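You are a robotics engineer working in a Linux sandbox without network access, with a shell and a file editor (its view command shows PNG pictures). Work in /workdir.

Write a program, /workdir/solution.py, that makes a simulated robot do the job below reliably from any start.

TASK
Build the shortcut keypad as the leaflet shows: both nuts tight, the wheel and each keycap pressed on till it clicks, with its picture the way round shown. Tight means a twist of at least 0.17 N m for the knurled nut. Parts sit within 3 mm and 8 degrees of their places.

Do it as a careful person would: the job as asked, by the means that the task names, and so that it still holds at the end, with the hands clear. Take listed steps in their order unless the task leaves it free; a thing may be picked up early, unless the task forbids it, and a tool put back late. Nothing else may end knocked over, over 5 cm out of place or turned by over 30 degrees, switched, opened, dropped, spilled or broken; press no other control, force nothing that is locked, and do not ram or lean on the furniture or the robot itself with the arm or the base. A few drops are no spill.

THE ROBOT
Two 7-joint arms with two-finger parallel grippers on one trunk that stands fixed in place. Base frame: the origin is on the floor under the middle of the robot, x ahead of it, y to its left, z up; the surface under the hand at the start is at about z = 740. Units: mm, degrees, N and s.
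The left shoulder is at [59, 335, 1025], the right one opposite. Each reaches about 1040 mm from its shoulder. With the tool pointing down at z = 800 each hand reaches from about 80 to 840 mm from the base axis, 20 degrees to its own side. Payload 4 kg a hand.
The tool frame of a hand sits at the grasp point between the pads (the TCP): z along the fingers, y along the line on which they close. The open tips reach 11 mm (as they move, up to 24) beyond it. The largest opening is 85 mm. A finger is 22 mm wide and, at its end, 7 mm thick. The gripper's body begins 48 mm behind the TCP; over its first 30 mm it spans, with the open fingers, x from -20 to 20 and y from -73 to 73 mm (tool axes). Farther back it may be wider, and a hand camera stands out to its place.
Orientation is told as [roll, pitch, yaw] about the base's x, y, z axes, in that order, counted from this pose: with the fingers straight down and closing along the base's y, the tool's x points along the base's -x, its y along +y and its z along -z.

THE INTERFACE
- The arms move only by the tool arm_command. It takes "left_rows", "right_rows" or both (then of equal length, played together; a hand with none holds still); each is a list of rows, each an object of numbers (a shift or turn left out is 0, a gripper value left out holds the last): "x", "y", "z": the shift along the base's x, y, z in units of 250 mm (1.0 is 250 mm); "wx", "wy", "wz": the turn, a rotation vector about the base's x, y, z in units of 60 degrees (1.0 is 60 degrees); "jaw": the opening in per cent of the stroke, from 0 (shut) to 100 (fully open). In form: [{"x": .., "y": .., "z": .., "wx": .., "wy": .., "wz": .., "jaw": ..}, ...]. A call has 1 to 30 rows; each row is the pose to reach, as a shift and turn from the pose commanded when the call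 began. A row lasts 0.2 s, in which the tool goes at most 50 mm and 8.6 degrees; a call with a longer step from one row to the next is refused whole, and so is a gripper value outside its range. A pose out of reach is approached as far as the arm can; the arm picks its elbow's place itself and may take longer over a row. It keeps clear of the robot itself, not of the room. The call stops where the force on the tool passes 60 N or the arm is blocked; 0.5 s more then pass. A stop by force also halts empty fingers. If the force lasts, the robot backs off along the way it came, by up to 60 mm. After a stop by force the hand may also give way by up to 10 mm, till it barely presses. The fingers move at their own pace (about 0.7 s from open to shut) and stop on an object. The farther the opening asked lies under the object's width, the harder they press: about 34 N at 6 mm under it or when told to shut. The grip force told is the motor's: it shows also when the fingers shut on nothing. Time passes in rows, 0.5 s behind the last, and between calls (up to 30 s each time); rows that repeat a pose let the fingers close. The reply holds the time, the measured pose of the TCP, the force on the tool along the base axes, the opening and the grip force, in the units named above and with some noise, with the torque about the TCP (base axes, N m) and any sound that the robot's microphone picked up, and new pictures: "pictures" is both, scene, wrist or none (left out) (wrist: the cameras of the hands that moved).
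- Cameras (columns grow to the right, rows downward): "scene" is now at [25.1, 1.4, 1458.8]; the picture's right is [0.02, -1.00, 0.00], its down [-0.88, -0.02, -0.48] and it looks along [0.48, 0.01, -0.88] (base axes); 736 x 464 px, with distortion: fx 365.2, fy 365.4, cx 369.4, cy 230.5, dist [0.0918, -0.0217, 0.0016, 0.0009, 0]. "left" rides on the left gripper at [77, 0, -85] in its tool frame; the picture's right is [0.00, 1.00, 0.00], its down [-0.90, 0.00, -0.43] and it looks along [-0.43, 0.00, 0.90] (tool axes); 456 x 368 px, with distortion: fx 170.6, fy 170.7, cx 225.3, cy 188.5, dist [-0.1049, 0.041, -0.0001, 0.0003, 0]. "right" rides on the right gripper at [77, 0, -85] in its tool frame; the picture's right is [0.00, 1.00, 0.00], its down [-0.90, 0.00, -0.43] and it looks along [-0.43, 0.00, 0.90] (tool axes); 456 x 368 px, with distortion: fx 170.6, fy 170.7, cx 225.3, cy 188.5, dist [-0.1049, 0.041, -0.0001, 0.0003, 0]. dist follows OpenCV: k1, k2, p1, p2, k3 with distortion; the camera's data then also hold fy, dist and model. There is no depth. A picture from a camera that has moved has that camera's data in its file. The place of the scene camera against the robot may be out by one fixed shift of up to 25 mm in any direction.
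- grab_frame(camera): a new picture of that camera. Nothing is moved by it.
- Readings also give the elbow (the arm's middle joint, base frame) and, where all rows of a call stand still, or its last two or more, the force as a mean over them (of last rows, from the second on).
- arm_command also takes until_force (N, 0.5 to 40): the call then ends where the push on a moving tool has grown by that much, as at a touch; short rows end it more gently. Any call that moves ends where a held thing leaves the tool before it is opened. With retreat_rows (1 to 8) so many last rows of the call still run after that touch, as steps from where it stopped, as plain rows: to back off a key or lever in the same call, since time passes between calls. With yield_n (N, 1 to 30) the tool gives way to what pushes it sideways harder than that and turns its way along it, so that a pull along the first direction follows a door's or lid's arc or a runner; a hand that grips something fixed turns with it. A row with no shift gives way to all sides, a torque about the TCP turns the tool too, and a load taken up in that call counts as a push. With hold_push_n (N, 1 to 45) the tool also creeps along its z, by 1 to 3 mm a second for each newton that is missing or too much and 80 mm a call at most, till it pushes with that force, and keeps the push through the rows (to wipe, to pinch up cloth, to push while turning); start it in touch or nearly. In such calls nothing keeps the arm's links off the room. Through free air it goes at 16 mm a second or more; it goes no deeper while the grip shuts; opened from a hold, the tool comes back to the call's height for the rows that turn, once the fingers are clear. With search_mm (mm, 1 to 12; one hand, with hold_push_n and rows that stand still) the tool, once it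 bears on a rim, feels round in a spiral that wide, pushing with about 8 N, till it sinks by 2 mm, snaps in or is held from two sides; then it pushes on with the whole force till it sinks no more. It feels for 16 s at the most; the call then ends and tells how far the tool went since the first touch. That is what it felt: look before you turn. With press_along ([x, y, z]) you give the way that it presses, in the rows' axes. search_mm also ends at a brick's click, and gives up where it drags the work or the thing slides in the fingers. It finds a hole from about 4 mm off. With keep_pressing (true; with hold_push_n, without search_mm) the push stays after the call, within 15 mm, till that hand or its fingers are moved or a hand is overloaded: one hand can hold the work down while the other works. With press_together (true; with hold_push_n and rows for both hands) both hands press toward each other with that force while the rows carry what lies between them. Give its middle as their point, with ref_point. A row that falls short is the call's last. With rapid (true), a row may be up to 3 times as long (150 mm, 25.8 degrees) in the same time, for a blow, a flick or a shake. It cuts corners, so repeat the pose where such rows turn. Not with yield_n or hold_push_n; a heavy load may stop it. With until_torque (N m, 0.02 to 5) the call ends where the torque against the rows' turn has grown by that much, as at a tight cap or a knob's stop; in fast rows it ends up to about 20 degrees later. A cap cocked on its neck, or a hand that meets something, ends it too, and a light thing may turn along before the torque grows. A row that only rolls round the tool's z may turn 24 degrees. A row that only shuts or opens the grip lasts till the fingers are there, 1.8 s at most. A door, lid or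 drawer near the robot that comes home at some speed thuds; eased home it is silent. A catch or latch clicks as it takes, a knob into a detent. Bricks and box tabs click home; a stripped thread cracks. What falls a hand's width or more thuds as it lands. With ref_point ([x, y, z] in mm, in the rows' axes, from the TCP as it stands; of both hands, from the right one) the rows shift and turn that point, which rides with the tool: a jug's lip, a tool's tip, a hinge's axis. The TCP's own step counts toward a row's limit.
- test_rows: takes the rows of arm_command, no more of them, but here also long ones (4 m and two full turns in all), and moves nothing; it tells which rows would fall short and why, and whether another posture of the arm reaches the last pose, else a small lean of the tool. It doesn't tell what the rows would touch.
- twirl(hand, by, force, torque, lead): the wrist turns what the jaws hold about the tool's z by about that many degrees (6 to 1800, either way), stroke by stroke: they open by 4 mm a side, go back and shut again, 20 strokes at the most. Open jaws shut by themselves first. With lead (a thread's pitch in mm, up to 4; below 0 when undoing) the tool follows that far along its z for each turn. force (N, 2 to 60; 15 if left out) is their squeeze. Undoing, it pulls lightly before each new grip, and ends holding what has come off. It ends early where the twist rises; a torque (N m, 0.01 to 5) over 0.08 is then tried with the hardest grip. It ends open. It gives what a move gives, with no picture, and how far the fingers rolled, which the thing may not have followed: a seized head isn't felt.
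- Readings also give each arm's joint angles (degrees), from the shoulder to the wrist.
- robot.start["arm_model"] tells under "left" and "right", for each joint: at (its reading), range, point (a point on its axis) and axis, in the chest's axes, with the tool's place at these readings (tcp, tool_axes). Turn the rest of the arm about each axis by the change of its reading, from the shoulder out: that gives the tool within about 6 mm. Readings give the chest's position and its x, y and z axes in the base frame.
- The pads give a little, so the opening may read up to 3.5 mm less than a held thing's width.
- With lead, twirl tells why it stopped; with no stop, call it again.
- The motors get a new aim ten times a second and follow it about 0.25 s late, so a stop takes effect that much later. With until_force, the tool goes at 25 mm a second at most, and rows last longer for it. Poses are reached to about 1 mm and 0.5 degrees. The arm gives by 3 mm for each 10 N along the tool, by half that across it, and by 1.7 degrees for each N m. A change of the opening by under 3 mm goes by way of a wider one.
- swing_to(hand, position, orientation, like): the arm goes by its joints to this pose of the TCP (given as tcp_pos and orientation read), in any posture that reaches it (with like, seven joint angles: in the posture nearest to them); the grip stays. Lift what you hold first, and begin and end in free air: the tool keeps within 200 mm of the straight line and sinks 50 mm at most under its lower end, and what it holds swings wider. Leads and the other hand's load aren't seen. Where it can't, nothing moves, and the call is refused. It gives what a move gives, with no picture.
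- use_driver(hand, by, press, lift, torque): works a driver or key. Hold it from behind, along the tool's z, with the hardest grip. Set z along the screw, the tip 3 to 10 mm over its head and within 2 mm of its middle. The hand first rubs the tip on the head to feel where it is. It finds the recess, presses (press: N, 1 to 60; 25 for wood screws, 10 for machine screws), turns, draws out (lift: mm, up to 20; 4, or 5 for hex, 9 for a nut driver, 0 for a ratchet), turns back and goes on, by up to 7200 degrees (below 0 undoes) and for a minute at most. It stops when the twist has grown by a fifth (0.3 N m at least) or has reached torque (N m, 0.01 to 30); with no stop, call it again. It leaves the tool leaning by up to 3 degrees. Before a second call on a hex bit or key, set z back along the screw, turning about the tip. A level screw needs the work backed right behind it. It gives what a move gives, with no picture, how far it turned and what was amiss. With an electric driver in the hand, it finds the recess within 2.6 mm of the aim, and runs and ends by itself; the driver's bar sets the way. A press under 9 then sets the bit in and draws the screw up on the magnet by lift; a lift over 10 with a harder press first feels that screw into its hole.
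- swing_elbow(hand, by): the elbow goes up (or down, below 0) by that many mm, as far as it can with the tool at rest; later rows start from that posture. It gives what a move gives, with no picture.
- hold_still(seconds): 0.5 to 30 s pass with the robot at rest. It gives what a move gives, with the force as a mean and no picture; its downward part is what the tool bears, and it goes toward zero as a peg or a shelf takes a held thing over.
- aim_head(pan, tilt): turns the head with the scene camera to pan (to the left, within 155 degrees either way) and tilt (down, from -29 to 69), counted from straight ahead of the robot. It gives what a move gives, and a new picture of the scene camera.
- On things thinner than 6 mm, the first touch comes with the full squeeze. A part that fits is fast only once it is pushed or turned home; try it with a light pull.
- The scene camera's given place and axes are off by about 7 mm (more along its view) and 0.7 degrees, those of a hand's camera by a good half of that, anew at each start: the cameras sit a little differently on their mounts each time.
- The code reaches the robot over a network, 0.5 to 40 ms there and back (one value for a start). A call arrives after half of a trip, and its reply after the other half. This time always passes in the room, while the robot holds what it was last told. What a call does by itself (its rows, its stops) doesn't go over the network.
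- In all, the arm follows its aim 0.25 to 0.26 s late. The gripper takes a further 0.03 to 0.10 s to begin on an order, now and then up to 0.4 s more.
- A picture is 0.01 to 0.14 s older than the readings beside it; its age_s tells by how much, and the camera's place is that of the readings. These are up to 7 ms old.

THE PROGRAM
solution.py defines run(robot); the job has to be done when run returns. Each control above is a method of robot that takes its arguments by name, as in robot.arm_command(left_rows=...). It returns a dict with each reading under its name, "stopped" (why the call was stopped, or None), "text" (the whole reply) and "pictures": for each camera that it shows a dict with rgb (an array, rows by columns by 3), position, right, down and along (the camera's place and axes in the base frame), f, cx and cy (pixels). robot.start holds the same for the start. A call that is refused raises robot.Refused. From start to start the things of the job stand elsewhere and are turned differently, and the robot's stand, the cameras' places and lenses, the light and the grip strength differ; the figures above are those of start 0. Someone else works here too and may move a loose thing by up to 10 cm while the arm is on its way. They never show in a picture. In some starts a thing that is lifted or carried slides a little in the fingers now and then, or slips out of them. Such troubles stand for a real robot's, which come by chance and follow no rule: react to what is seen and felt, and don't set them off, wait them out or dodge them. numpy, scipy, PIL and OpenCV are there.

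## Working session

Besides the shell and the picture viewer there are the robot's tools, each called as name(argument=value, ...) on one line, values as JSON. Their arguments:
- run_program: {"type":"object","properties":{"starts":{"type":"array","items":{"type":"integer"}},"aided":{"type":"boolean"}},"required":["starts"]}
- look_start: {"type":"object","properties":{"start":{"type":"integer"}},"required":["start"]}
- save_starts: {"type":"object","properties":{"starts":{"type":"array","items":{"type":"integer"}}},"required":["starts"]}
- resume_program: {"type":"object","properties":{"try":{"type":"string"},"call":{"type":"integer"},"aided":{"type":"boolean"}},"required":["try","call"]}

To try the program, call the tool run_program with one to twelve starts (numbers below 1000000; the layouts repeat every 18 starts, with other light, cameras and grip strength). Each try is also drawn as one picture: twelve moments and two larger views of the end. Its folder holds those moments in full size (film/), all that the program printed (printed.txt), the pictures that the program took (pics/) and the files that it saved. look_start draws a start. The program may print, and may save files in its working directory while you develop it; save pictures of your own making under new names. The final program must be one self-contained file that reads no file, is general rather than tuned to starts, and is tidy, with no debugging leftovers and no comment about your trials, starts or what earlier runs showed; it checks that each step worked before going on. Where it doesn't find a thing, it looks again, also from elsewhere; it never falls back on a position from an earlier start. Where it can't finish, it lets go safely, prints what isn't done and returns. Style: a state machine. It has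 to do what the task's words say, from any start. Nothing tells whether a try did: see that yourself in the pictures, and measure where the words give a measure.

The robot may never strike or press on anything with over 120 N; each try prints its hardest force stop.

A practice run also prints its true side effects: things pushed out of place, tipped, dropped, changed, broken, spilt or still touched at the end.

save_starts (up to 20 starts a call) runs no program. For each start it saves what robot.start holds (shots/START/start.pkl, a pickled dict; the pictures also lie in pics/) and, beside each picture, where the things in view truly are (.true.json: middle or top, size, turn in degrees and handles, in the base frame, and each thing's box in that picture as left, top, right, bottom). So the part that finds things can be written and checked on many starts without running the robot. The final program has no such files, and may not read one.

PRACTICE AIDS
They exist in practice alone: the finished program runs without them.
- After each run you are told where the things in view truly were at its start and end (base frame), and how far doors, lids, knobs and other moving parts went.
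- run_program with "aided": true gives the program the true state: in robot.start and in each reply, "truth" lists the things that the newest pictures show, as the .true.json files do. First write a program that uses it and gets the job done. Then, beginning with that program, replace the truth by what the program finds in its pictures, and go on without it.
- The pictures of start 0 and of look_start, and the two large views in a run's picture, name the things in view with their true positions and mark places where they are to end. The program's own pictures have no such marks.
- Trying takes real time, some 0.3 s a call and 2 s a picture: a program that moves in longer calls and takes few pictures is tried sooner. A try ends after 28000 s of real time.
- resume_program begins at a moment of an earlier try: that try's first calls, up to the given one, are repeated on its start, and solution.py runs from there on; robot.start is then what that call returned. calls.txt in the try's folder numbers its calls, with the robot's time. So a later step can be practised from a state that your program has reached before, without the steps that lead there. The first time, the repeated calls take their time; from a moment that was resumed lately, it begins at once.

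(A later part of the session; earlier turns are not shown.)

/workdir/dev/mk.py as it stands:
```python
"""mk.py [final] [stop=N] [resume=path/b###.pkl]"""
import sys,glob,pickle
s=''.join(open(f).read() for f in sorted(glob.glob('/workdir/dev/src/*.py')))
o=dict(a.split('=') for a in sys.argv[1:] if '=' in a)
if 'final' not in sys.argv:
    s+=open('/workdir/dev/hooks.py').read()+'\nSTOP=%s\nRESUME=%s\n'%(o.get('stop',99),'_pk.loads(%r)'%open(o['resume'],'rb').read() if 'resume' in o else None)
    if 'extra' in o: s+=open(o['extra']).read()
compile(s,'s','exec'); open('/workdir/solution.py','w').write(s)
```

run_program(starts=[148,149,150,151,152,153,154,155,156,157,158,159], aided=true)

```text
start 148: the program ran to its end; ended at 1084 s after 652 calls; force stops 0; side effects: none; picture: runs/058_start148/film.png
truly, at the start (base frame, mm): keypad case middle [508.0, -63.0, 761.0], turned 153.0 degrees; flat battery middle [338.0, -31.0, 746.0], turned 50.0 degrees; switch board middle [289.0, 129.0, 751.0], turned 89.0 degrees; key plate middle [459.0, 164.0, 744.0], turned -84.0 degrees; knurled nut middle [263.0, 283.0, 748.0], turned 54.0 degrees; knurled nut middle [359.0, 167.0, 748.0], turned 55.0 degrees; red keycap middle [506.0, -273.0, 746.0], turned 99.0 degrees; green keycap middle [444.0, -220.0, 746.0], turned -142.0 degrees; yellow keycap middle [381.0, 58.0, 746.0], turned 81.0 degrees; blue keycap middle [318.0, -265.0, 746.0], turned 115.0 degrees; white keycap middle [581.0, -240.0, 746.0], turned 82.0 degrees; black keycap middle [510.0, -370.0, 746.0], turned 120.0 degrees; orange keycap middle [558.0, 36.0, 746.0], turned -139.0 degrees; purple keycap middle [543.0, -411.0, 746.0], turned -51.0 degrees; keypad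 wheel middle [366.0, -135.0, 748.0], turned 85.0 degrees; keypad leaflet middle [758.0, -76.0, 873.0], turned -89.0 degrees
truly, at the end (base frame, mm): keypad case middle [513.0, -65.0, 761.0], turned 151.0 degrees; switch board middle [513.0, -66.0, 770.0], turned 151.0 degrees; key plate middle [513.0, -66.0, 765.0], turned 151.0 degrees; knurled nut middle [585.0, -105.0, 777.0], turned -145.0 degrees; knurled nut middle [440.0, -25.0, 777.0], turned 155.0 degrees; red keycap middle [548.0, -105.0, 779.0], turned 152.0 degrees; green keycap middle [528.0, -94.0, 779.0], turned 151.0 degrees; yellow keycap middle [508.0, -83.0, 779.0], turned 152.0 degrees; blue keycap middle [488.0, -72.0, 779.0], turned 152.0 degrees; white keycap middle [565.0, -75.0, 779.0], turned 152.0 degrees; black keycap middle [544.0, -64.0, 779.0], turned 151.0 degrees; orange keycap middle [524.0, -53.0, 779.0], turned 151.0 degrees; purple keycap middle [504.0, -42.0, 779.0], turned 151.0 degrees; keypad wheel middle [470.0, -42.0, 779.0], turned 86.0 degrees; lid middle [650.0, 570.0, 908.0], turned -95.0 degrees; putty eraser middle [398.0, -610.0, 749.0], turned -98.0 degrees
setback: the part slipped out of the fingers
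the keypad is built

start 149: the program ran to its end; ended at 1145 s after 668 calls; force stops 0; side effects: none; picture: runs/058_start149/film.png
truly, at the start (base frame, mm): keypad case middle [534.0, -7.0, 761.0], turned 95.0 degrees; flat battery middle [371.0, 92.0, 746.0], turned -134.0 degrees; switch board middle [429.0, 254.0, 751.0], turned -166.0 degrees; key plate middle [627.0, 251.0, 744.0], turned 68.0 degrees; knurled nut middle [340.0, 163.0, 748.0], turned 120.0 degrees; knurled nut middle [523.0, 142.0, 748.0], turned 131.0 degrees; red keycap middle [550.0, -221.0, 746.0], turned -173.0 degrees; green keycap middle [663.0, -402.0, 746.0], turned 79.0 degrees; yellow keycap middle [687.0, -54.0, 746.0], turned -125.0 degrees; blue keycap middle [518.0, -266.0, 746.0], turned -8.0 degrees; white keycap middle [447.0, 6.0, 746.0], turned 153.0 degrees; black keycap middle [591.0, -211.0, 746.0], turned 106.0 degrees; orange keycap middle [634.0, -13.0, 746.0], turned -69.0 degrees; purple keycap middle [467.0, -81.0, 746.0], turned -121.0 degrees; keypad wheel middle [541.0, -164.0, 748.0], turned 86.0 degrees
truly, at the end (base frame, mm): keypad case middle [536.0, -8.0, 761.0], turned 95.0 degrees; switch board middle [536.0, -8.0, 770.0], turned -85.0 degrees; key plate middle [536.0, -8.0, 765.0], turned -85.0 degrees; knurled nut middle [529.0, 74.0, 777.0], turned 75.0 degrees; knurled nut middle [543.0, -91.0, 777.0], turned 25.0 degrees; red keycap middle [549.0, 43.0, 779.0], turned -86.0 degrees; green keycap middle [551.0, 20.0, 779.0], turned -85.0 degrees; yellow keycap middle [553.0, -3.0, 779.0], turned -85.0 degrees; blue keycap middle [555.0, -26.0, 779.0], turned -86.0 degrees; white keycap middle [515.0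, 40.0, 779.0], turned -85.0 degrees; black keycap middle [517.0, 17.0, 779.0], turned -85.0 degrees; orange keycap middle [519.0, -6.0, 779.0], turned -85.0 degrees; purple keycap middle [521.0, -28.0, 779.0], turned -84.0 degrees; keypad wheel middle [540.0, -57.0, 779.0], turned 60.0 degrees; putty eraser middle [498.0, -610.0, 749.0], turned -98.0 degrees; pastels middle [598.0, -600.0, 750.0], turned -84.0 degrees
setback: the part slipped out of the fingers
setback: the part slipped out of the fingers
setback: the part slipped out of the fingers
the keypad is built

start 150: the program ran to its end; ended at 1086 s after 647 calls; force stops 0; side effects: none; picture: runs/058_start150/film.png
truly, at the start (base frame, mm): keypad case middle [632.0, -215.0, 761.0], turned -108.0 degrees; flat battery middle [510.0, 116.0, 746.0], turned 137.0 degrees; switch board middle [438.0, 311.0, 751.0], turned 93.0 degrees; key plate middle [547.0, 276.0, 744.0], turned -87.0 degrees; knurled nut middle [390.0, 56.0, 748.0], turned 148.0 degrees; knurled nut middle [288.0, 105.0, 748.0], turned 179.0 degrees; red keycap middle [442.0, 0.0, 746.0], turned -31.0 degrees; green keycap middle [335.0, -97.0, 746.0], turned -19.0 degrees; yellow keycap middle [512.0, 55.0, 746.0], turned 170.0 degrees; blue keycap middle [512.0, -120.0, 746.0], turned -112.0 degrees; white keycap middle [283.0, 29.0, 746.0], turned 116.0 degrees; black keycap middle [334.0, 31.0, 746.0], turned -173.0 degrees; orange keycap middle [495.0, -193.0, 746.0], turned -111.0 degrees; purple keycap middle [423.0, -183.0, 746.0], turned -2.0 degrees; keypad wheel middle [571.0, 116.0, 748.0], turned -167.0 degrees; keypad leaflet middle [785.0, 146.0, 873.0], turned -90.0 degrees
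truly, at the end (base frame, mm): keypad case middle [486.0, -70.0, 761.0], turned -151.0 degrees; switch board middle [486.0, -71.0, 770.0], turned 29.0 degrees; key plate middle [486.0, -71.0, 765.0], turned 29.0 degrees; knurled nut middle [558.0, -30.0, 777.0], turned 125.0 degrees; knurled nut middle [413.0, -111.0, 777.0], turned 158.0 degrees; red keycap middle [434.0, -80.0, 779.0], turned 28.0 degrees; green keycap middle [454.0, -69.0, 779.0], turned 29.0 degrees; yellow keycap middle [474.0, -58.0, 779.0], turned 29.0 degrees; blue keycap middle [494.0, -47.0, 779.0], turned 29.0 degrees; white keycap middle [450.0, -110.0, 779.0], turned 29.0 degrees; black keycap middle [470.0, -99.0, 779.0], turned 29.0 degrees; orange keycap middle [491.0, -87.0, 779.0], turned 29.0 degrees; purple keycap middle [511.0, -76.0, 779.0], turned 28.0 degrees; keypad wheel middle [529.0, -47.0, 779.0], turned 163.0 degrees; putty eraser middle [448.0, -460.0, 749.0], turned -98.0 degrees; pastels middle [548.0, -450.0, 750.0], turned -84.0 degrees
the keypad is built

start 151: the program ran to its end; ended at 1032 s after 622 calls; force stops 0; side effects: none; picture: runs/058_start151/film.png
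truly, at the start (base frame, mm): keypad case middle [582.0, 70.0, 761.0], turned -162.0 degrees; flat battery middle [411.0, 235.0, 746.0], turned -30.0 degrees; switch board middle [511.0, 258.0, 751.0], turned -79.0 degrees; key plate middle [628.0, 315.0, 744.0], turned -91.0 degrees; knurled nut middle [613.0, 178.0, 748.0], turned -135.0 degrees; knurled nut middle [369.0, 109.0, 748.0], turned 65.0 degrees; red keycap middle [677.0, -47.0, 746.0], turned 116.0 degrees; green keycap middle [494.0, -80.0, 746.0], turned -94.0 degrees; yellow keycap middle [370.0, 174.0, 746.0], turned -116.0 degrees; blue keycap middle [432.0, 82.0, 746.0], turned 4.0 degrees; white keycap middle [634.0, -349.0, 746.0], turned -44.0 degrees; black keycap middle [400.0, -96.0, 746.0], turned 149.0 degrees; orange keycap middle [550.0, -367.0, 746.0], turned 9.0 degrees; purple keycap middle [628.0, -268.0, 746.0], turned 157.0 degrees; keypad wheel middle [418.0, 19.0, 748.0], turned 33.0 degrees; keypad leaflet middle [857.0, 6.0, 873.0], turned -94.0 degrees
truly, at the end (base frame, mm): keypad case middle [582.0, 71.0, 761.0], turned -162.0 degrees; key plate middle [581.0, 71.0, 765.0], turned -162.0 degrees; knurled nut middle [503.0, 46.0, 777.0], turned 130.0 degrees; knurled nut middle [661.0, 96.0, 777.0], turned -148.0 degrees; red keycap middle [634.0, 69.0, 779.0], turned -162.0 degrees; green keycap middle [612.0, 62.0, 779.0], turned -163.0 degrees; yellow keycap middle [590.0, 55.0, 779.0], turned -163.0 degrees; blue keycap middle [568.0, 48.0, 779.0], turned -162.0 degrees; white keycap middle [624.0, 102.0, 779.0], turned -162.0 degrees; black keycap middle [602.0, 95.0, 779.0], turned -162.0 degrees; orange keycap middle [580.0, 88.0, 779.0], turned -162.0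 degrees; purple keycap middle [558.0, 81.0, 779.0], turned -162.0 degrees; keypad wheel middle [535.0, 55.0, 779.0], turned 21.0 degrees; putty eraser middle [498.0, -510.0, 749.0], turned -98.0 degrees; pastels middle [598.0, -500.0, 750.0], turned -84.0 degrees; lid middle [750.0, 670.0, 908.0], turned -95.0 degrees
the keypad is built

start 152: the program ran to its end; ended at 1078 s after 646 calls; force stops 0; side effects: none; picture: runs/058_start152/film.png
truly, at the start (base frame, mm): keypad case middle [429.0, 71.0, 761.0], turned 6.0 degrees; flat battery middle [411.0, 230.0, 746.0], turned -6.0 degrees; switch board middle [507.0, 340.0, 751.0], turned 88.0 degrees; key plate middle [604.0, 214.0, 744.0], turned 92.0 degrees; knurled nut middle [351.0, 410.0, 748.0], turned -113.0 degrees; knurled nut middle [384.0, -79.0, 748.0], turned -139.0 degrees; red keycap middle [579.0, -63.0, 746.0], turned -36.0 degrees; green keycap middle [413.0, -1.0, 746.0], turned -154.0 degrees; yellow keycap middle [584.0, -204.0, 746.0], turned -135.0 degrees; blue keycap middle [544.0, 146.0, 746.0], turned -168.0 degrees; white keycap middle [474.0, 150.0, 746.0], turned -136.0 degrees; black keycap middle [485.0, -94.0, 746.0], turned 0.0 degrees; orange keycap middle [522.0, -187.0, 746.0], turned 17.0 degrees; purple keycap middle [636.0, -123.0, 746.0], turned -76.0 degrees; keypad wheel middle [360.0, -195.0, 748.0], turned -71.0 degrees; pastels middle [548.0, -500.0, 750.0], turned -84.0 degrees
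truly, at the end (base frame, mm): keypad case middle [432.0, 71.0, 761.0], turned 5.0 degrees; switch board middle [431.0, 71.0, 770.0], turned 5.0 degrees; key plate middle [432.0, 71.0, 765.0], turned 4.0 degrees; knurled nut middle [349.0, 65.0, 777.0], turned 141.0 degrees; knurled nut middle [515.0, 78.0, 777.0], turned 26.0 degrees; red keycap middle [380.0, 84.0, 779.0], turned 4.0 degrees; green keycap middle [403.0, 86.0, 779.0], turned 4.0 degrees; yellow keycap middle [426.0, 88.0, 779.0], turned 5.0 degrees; blue keycap middle [449.0, 90.0, 779.0], turned 4.0 degrees; white keycap middle [383.0, 50.0, 779.0], turned 4.0 degrees; black keycap middle [406.0, 52.0, 779.0], turned 4.0 degrees; orange keycap middle [429.0, 54.0, 779.0], turned 5.0 degrees; purple keycap middle [452.0, 56.0, 779.0], turned 4.0 degrees; keypad wheel middle [480.0, 75.0, 779.0], turned -37.0 degrees; putty eraser middle [448.0, -510.0, 749.0], turned -98.0 degrees; pastels middle [548.0, -500.0, 750.0], turned -84.0 degrees
setback: the part slipped out of the fingers
the keypad is built

start 153: the program ran to its end; ended at 1133 s after 670 calls; force stops 0; side effects: none; picture: runs/058_start153/film.png
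truly, at the start (base frame, mm): keypad case middle [486.0, 80.0, 761.0], turned 46.0 degrees; flat battery middle [271.0, 112.0, 746.0], turned 85.0 degrees; switch board middle [412.0, 285.0, 751.0], turned -99.0 degrees; key plate middle [562.0, 312.0, 744.0], turned -89.0 degrees; knurled nut middle [708.0, 309.0, 748.0], turned 5.0 degrees; knurled nut middle [326.0, 292.0, 748.0], turned -117.0 degrees; red keycap middle [429.0, -79.0, 746.0], turned 70.0 degrees; green keycap middle [497.0, -44.0, 746.0], turned 60.0 degrees; yellow keycap middle [359.0, -140.0, 746.0], turned -159.0 degrees; blue keycap middle [383.0, -84.0, 746.0], turned -108.0 degrees; white keycap middle [641.0, -210.0, 746.0], turned 126.0 degrees; black keycap middle [303.0, -97.0, 746.0], turned -83.0 degrees; orange keycap middle [350.0, -270.0, 746.0], turned 11.0 degrees; purple keycap middle [505.0, -117.0, 746.0], turned -180.0 degrees; keypad wheel middle [451.0, -249.0, 748.0], turned 29.0 degrees; pastels middle [498.0, -500.0, 750.0], turned -84.0 degrees
truly, at the end (base frame, mm): keypad case middle [490.0, 79.0, 761.0], turned 46.0 degrees; switch board middle [490.0, 79.0, 770.0], turned -134.0 degrees; key plate middle [491.0, 79.0, 765.0], turned -134.0 degrees; knurled nut middle [548.0, 139.0, 777.0], turned 120.0 degrees; knurled nut middle [432.0, 19.0, 777.0], turned 160.0 degrees; red keycap middle [537.0, 103.0, 779.0], turned -134.0 degrees; green keycap middle [521.0, 87.0, 779.0], turned -134.0 degrees; yellow keycap middle [505.0, 70.0, 779.0], turned -134.0 degrees; blue keycap middle [489.0, 53.0, 779.0], turned -134.0 degrees; white keycap middle [513.0, 127.0, 779.0], turned -134.0 degrees; black keycap middle [497.0, 110.0, 779.0], turned -134.0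 degrees; orange keycap middle [481.0, 94.0, 779.0], turned -134.0 degrees; purple keycap middle [465.0, 77.0, 779.0], turned -134.0 degrees; keypad wheel middle [456.0, 44.0, 779.0], turned -45.0 degrees; putty eraser middle [398.0, -510.0, 749.0], turned -98.0 degrees; pastels middle [498.0, -500.0, 750.0], turned -84.0 degrees
setback: the fingers met something on their way to the plate
setback: the part slipped out of the fingers
the keypad is built

start 154: the program ran to its end; ended at 1068 s after 656 calls; force stops 0; side effects: none; picture: runs/058_start154/film.png
truly, at the start (base frame, mm): keypad case middle [467.0, 4.0, 761.0], turned -93.0 degrees; flat battery middle [350.0, 25.0, 746.0], turned -156.0 degrees; switch board middle [471.0, 241.0, 751.0], turned 91.0 degrees; key plate middle [596.0, 134.0, 744.0], turned 73.0 degrees; knurled nut middle [464.0, -154.0, 748.0], turned -160.0 degrees; knurled nut middle [585.0, -8.0, 748.0], turned 152.0 degrees; red keycap middle [547.0, -86.0, 746.0], turned 176.0 degrees; green keycap middle [435.0, -408.0, 746.0], turned -60.0 degrees; yellow keycap middle [536.0, -320.0, 746.0], turned -94.0 degrees; blue keycap middle [606.0, -325.0, 746.0], turned -42.0 degrees; white keycap middle [503.0, -232.0, 746.0], turned 52.0 degrees; black keycap middle [653.0, -58.0, 746.0], turned 26.0 degrees; orange keycap middle [354.0, -117.0, 746.0], turned 119.0 degrees; purple keycap middle [336.0, -38.0, 746.0], turned 179.0 degrees; keypad wheel middle [362.0, -157.0, 748.0], turned 87.0 degrees; keypad leaflet middle [799.0, -105.0, 873.0], turned -86.0 degrees
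truly, at the end (base frame, mm): keypad case middle [466.0, 2.0, 761.0], turned -93.0 degrees; switch board middle [466.0, 1.0, 770.0], turned 87.0 degrees; key plate middle [466.0, 1.0, 765.0], turned 87.0 degrees; knurled nut middle [461.0, -81.0, 777.0], turned 22.0 degrees; knurled nut middle [471.0, 85.0, 777.0], turned 4.0 degrees; red keycap middle [446.0, -48.0, 779.0], turned 87.0 degrees; green keycap middle [447.0, -25.0, 779.0], turned 87.0 degrees; yellow keycap middle [449.0, -2.0, 779.0], turned 87.0 degrees; blue keycap middle [450.0, 21.0, 779.0], turned 87.0 degrees; white keycap middle [480.0, -49.0, 779.0], turned 88.0 degrees; black keycap middle [481.0, -27.0, 779.0], turned 86.0 degrees; orange keycap middle [483.0, -4.0, 779.0], turned 86.0 degrees; purple keycap middle [484.0, 19.0, 779.0], turned 87.0 degrees; keypad wheel middle [469.0, 50.0, 779.0], turned 23.0 degrees; putty eraser middle [448.0, -610.0, 749.0], turned -98.0 degrees; lid middle [700.0, 570.0, 908.0], turned -95.0 degrees
setback: the part slipped out of the fingers
setback: the part slipped out of the fingers
the keypad is built

start 155: the program ran to its end; ended at 1077 s after 632 calls; force stops 0; side effects: none; picture: runs/058_start155/film.png
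truly, at the start (base frame, mm): keypad case middle [536.0, 66.0, 761.0], turned -109.0 degrees; flat battery middle [357.0, 246.0, 746.0], turned 28.0 degrees; switch board middle [514.0, 310.0, 751.0], turned -96.0 degrees; key plate middle [657.0, 293.0, 744.0], turned -90.0 degrees; knurled nut middle [672.0, 31.0, 748.0], turned -69.0 degrees; knurled nut middle [679.0, 102.0, 748.0], turned -22.0 degrees; red keycap middle [570.0, -171.0, 746.0], turned -114.0 degrees; green keycap middle [577.0, -242.0, 746.0], turned 123.0 degrees; yellow keycap middle [329.0, 154.0, 746.0], turned 16.0 degrees; blue keycap middle [637.0, 132.0, 746.0], turned -152.0 degrees; white keycap middle [420.0, 191.0, 746.0], turned 66.0 degrees; black keycap middle [710.0, -247.0, 746.0], turned -77.0 degrees; orange keycap middle [430.0, 83.0, 746.0], turned -41.0 degrees; purple keycap middle [617.0, -201.0, 746.0], turned 105.0 degrees; keypad wheel middle [418.0, -20.0, 748.0], turned -58.0 degrees; keypad leaflet middle [843.0, 187.0, 873.0], turned -100.0 degrees
truly, at the end (base frame, mm): keypad case middle [537.0, 64.0, 761.0], turned -109.0 degrees; switch board middle [537.0, 63.0, 770.0], turned -109.0 degrees; key plate middle [537.0, 63.0, 765.0], turned -109.0 degrees; knurled nut middle [509.0, -15.0, 777.0], turned -116.0 degrees; knurled nut middle [564.0, 142.0, 777.0], turned -28.0 degrees; red keycap middle [569.0, 105.0, 779.0], turned -109.0 degrees; green keycap middle [562.0, 83.0, 779.0], turned -110.0 degrees; yellow keycap middle [554.0, 62.0, 779.0], turned -109.0 degrees; blue keycap middle [547.0, 40.0, 779.0], turned -109.0 degrees; white keycap middle [537.0, 116.0, 779.0], turned -109.0 degrees; black keycap middle [530.0, 95.0, 779.0], turned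 -109.0 degrees; orange keycap middle [522.0, 73.0, 779.0], turned -109.0 degrees; purple keycap middle [515.0, 51.0, 779.0], turned -109.0 degrees; keypad wheel middle [521.0, 17.0, 779.0], turned -138.0 degrees; putty eraser middle [498.0, -510.0, 749.0], turned -98.0 degrees; pastels middle [598.0, -500.0, 750.0], turned -84.0 degrees
SWING 2
the keypad is built

start 156: the program ran to its end; ended at 1067 s after 645 calls; force stops 0; side effects: none; picture: runs/058_start156/film.png
truly, at the start (base frame, mm): keypad case middle [344.0, 26.0, 761.0], turned -87.0 degrees; flat battery middle [354.0, 261.0, 746.0], turned 159.0 degrees; switch board middle [440.0, 150.0, 751.0], turned -93.0 degrees; key plate middle [585.0, 251.0, 744.0], turned -86.0 degrees; knurled nut middle [361.0, 180.0, 748.0], turned 168.0 degrees; knurled nut middle [447.0, -65.0, 748.0], turned 159.0 degrees; red keycap middle [583.0, -261.0, 746.0], turned 163.0 degrees; green keycap middle [518.0, -154.0, 746.0], turned 106.0 degrees; yellow keycap middle [594.0, -213.0, 746.0], turned 130.0 degrees; blue keycap middle [424.0, -190.0, 746.0], turned 135.0 degrees; white keycap middle [526.0, -74.0, 746.0], turned -57.0 degrees; black keycap middle [680.0, -266.0, 746.0], turned -161.0 degrees; orange keycap middle [550.0, -193.0, 746.0], turned 121.0 degrees; purple keycap middle [499.0, -18.0, 746.0], turned -123.0 degrees; keypad wheel middle [473.0, -388.0, 748.0], turned -19.0 degrees; keypad leaflet middle [803.0, 51.0, 873.0], turned -84.0 degrees
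truly, at the end (base frame, mm): keypad case middle [346.0, 25.0, 761.0], turned -87.0 degrees; switch board middle [345.0, 25.0, 770.0], turned -87.0 degrees; key plate middle [345.0, 25.0, 765.0], turned -87.0 degrees; knurled nut middle [350.0, -58.0, 777.0], turned 88.0 degrees; knurled nut middle [341.0, 108.0, 777.0], turned 115.0 degrees; red keycap middle [359.0, 76.0, 779.0], turned -87.0 degrees; green keycap middle [360.0, 53.0, 779.0], turned -86.0 degrees; yellow keycap middle [362.0, 30.0, 779.0], turned -86.0 degrees; blue keycap middle [363.0, 7.0, 779.0], turned -87.0 degrees; white keycap middle [325.0, 74.0, 779.0], turned -87.0 degrees; black keycap middle [327.0, 51.0, 779.0], turned -87.0 degrees; orange keycap middle [328.0, 28.0, 779.0], turned -87.0 degrees; purple keycap middle [329.0, 5.0, 779.0], turned -86.0 degrees; keypad wheel middle [348.0, -24.0, 779.0], turned -15.0 degrees; putty eraser middle [448.0, -610.0, 749.0], turned -98.0 degrees; lid middle [700.0, 570.0, 908.0], turned -95.0 degrees
setback: the fingers did not close on the battery
the keypad is built

start 157: the program ran to its end; ended at 1076 s after 640 calls; force stops 0; side effects: none; picture: runs/058_start157/film.png
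truly, at the start (base frame, mm): keypad case middle [434.0, 40.0, 761.0], turned 109.0 degrees; flat battery middle [317.0, 64.0, 746.0], turned -68.0 degrees; switch board middle [415.0, 252.0, 751.0], turned 94.0 degrees; key plate middle [542.0, 281.0, 744.0], turned -96.0 degrees; knurled nut middle [605.0, 29.0, 748.0], turned 75.0 degrees; knurled nut middle [556.0, 62.0, 748.0], turned 118.0 degrees; red keycap middle [557.0, -30.0, 746.0], turned 162.0 degrees; green keycap middle [335.0, -138.0, 746.0], turned 77.0 degrees; yellow keycap middle [388.0, -230.0, 746.0], turned -23.0 degrees; blue keycap middle [608.0, -239.0, 746.0], turned -146.0 degrees; white keycap middle [437.0, -350.0, 746.0], turned -36.0 degrees; black keycap middle [403.0, -114.0, 746.0], turned 151.0 degrees; orange keycap middle [448.0, -259.0, 746.0], turned 156.0 degrees; purple keycap middle [280.0, -201.0, 746.0], turned 47.0 degrees; keypad wheel middle [652.0, -181.0, 748.0], turned 72.0 degrees; keypad leaflet middle [743.0, 81.0, 873.0], turned -88.0 degrees
truly, at the end (base frame, mm): keypad case middle [434.0, 40.0, 761.0], turned 108.0 degrees; switch board middle [435.0, 40.0, 770.0], turned 108.0 degrees; key plate middle [435.0, 40.0, 765.0], turned 108.0 degrees; knurled nut middle [409.0, 119.0, 777.0], turned 161.0 degrees; knurled nut middle [460.0, -39.0, 777.0], turned 176.0 degrees; red keycap middle [434.0, -13.0, 779.0], turned 108.0 degrees; green keycap middle [427.0, 9.0, 779.0], turned 109.0 degrees; yellow keycap middle [420.0, 30.0, 779.0], turned 108.0 degrees; blue keycap middle [413.0, 52.0, 779.0], turned 108.0 degrees; white keycap middle [466.0, -3.0, 779.0], turned 109.0 degrees; black keycap middle [459.0, 19.0, 779.0], turned 108.0 degrees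; orange keycap middle [452.0, 41.0, 779.0], turned 108.0 degrees; purple keycap middle [445.0, 63.0, 779.0], turned 109.0 degrees; keypad wheel middle [419.0, 86.0, 779.0], turned -60.0 degrees; putty eraser middle [398.0, -560.0, 749.0], turned -98.0 degrees; pastels middle [498.0, -550.0, 750.0], turned -84.0 degrees
setback: the fingers did not close on the purple keycap
the keypad is built

start 158: the program ran to its end; ended at 1101 s after 668 calls; force stops 0; side effects: none; picture: runs/058_start158/film.png
truly, at the start (base frame, mm): keypad case middle [473.0, -37.0, 761.0], turned -18.0 degrees; flat battery middle [443.0, 165.0, 746.0], turned -127.0 degrees; switch board middle [368.0, 331.0, 751.0], turned 2.0 degrees; key plate middle [565.0, 243.0, 744.0], turned 82.0 degrees; knurled nut middle [650.0, 79.0, 748.0], turned 6.0 degrees; knurled nut middle [384.0, -152.0, 748.0], turned 111.0 degrees; red keycap middle [290.0, -78.0, 746.0], turned 14.0 degrees; green keycap middle [427.0, -210.0, 746.0], turned -47.0 degrees; yellow keycap middle [370.0, 82.0, 746.0], turned -69.0 degrees; blue keycap middle [492.0, 97.0, 746.0], turned 104.0 degrees; white keycap middle [449.0, -260.0, 746.0], turned -39.0 degrees; black keycap middle [570.0, -322.0, 746.0], turned -177.0 degrees; orange keycap middle [480.0, -131.0, 746.0], turned 29.0 degrees; purple keycap middle [592.0, 114.0, 746.0], turned 154.0 degrees; keypad wheel middle [543.0, -178.0, 748.0], turned -172.0 degrees; lid middle [700.0, 620.0, 908.0], turned -95.0 degrees
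truly, at the end (base frame, mm): keypad case middle [475.0, -37.0, 761.0], turned -19.0 degrees; switch board middle [475.0, -37.0, 770.0], turned 161.0 degrees; key plate middle [475.0, -37.0, 765.0], turned 161.0 degrees; knurled nut middle [554.0, -63.0, 777.0], turned 147.0 degrees; knurled nut middle [396.0, -11.0, 777.0], turned -50.0 degrees; red keycap middle [517.0, -69.0, 779.0], turned 161.0 degrees; green keycap middle [495.0, -62.0, 779.0], turned 161.0 degrees; yellow keycap middle [473.0, -54.0, 779.0], turned 162.0 degrees; blue keycap middle [452.0, -47.0, 779.0], turned 161.0 degrees; white keycap middle [528.0, -37.0, 779.0], turned 161.0 degrees; black keycap middle [506.0, -30.0, 779.0], turned 161.0 degrees; orange keycap middle [484.0, -22.0, 779.0], turned 161.0 degrees; purple keycap middle [462.0, -15.0, 779.0], turned 161.0 degrees; keypad wheel middle [429.0, -21.0, 779.0], turned -123.0 degrees; putty eraser middle [448.0, -560.0, 749.0], turned -98.0 degrees; pastels middle [548.0, -550.0, 750.0], turned -84.0 degrees
SWING 2
setback: the part slipped out of the fingers
setback: the part slipped out of the fingers
the keypad is built

start 159: the program ran to its end; ended at 1267 s after 744 calls; force stops 0; side effects: none; picture: runs/058_start159/film.png
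truly, at the start (base frame, mm): keypad case middle [431.0, -19.0, 761.0], turned -90.0 degrees; flat battery middle [331.0, 304.0, 746.0], turned 70.0 degrees; switch board middle [456.0, 205.0, 751.0], turned -85.0 degrees; key plate middle [550.0, 73.0, 744.0], turned 91.0 degrees; knurled nut middle [283.0, -53.0, 748.0], turned -176.0 degrees; knurled nut middle [349.0, -123.0, 748.0], turned 61.0 degrees; red keycap middle [428.0, -238.0, 746.0], turned 78.0 degrees; green keycap middle [392.0, -163.0, 746.0], turned 79.0 degrees; yellow keycap middle [370.0, 44.0, 746.0], turned 53.0 degrees; blue keycap middle [397.0, -290.0, 746.0], turned -92.0 degrees; white keycap middle [562.0, -290.0, 746.0], turned 47.0 degrees; black keycap middle [514.0, -119.0, 746.0], turned 169.0 degrees; orange keycap middle [457.0, -176.0, 746.0], turned 12.0 degrees; purple keycap middle [308.0, 5.0, 746.0], turned 106.0 degrees; keypad wheel middle [350.0, -10.0, 748.0], turned -76.0 degrees; pastels middle [498.0, -600.0, 750.0], turned -84.0 degrees
truly, at the end (base frame, mm): keypad case middle [430.0, -23.0, 761.0], turned -90.0 degrees; switch board middle [430.0, -23.0, 770.0], turned -90.0 degrees; key plate middle [430.0, -23.0, 765.0], turned -90.0 degrees; knurled nut middle [430.0, 60.0, 777.0], turned 164.0 degrees; knurled nut middle [430.0, -106.0, 777.0], turned 11.0 degrees; red keycap middle [447.0, 27.0, 779.0], turned -90.0 degrees; green keycap middle [447.0, 4.0, 779.0], turned -90.0 degrees; yellow keycap middle [447.0, -19.0, 779.0], turned -90.0 degrees; blue keycap middle [447.0, -42.0, 779.0], turned -89.0 degrees; white keycap middle [413.0, 27.0, 779.0], turned -90.0 degrees; black keycap middle [413.0, 4.0, 779.0], turned -90.0 degrees; orange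 keycap middle [413.0, -19.0, 779.0], turned -90.0 degrees; purple keycap middle [413.0, -42.0, 779.0], turned -90.0 degrees; keypad wheel middle [430.0, -72.0, 779.0], turned -135.0 degrees; lid middle [650.0, 570.0, 908.0], turned -95.0 degrees; putty eraser middle [398.0, -610.0, 749.0], turned -98.0 degrees
setback: the fingers did not close on the battery
setback: the part slipped out of the fingers
setback: the part slipped out of the fingers
the keypad is built
```

```bash
cd /workdir/dev; python3 mk.py final; wc -l ../solution.py; awk 'length>100' ../solution.py | head; python3 -m pyflakes ../solution.py 2>&1 | head; grep -n "open(\|pickle\|truth\|imwrite\|savez" ../solution.py | head
```

```text
1694 ../solution.py
python3.13: No module named pyflakes
```

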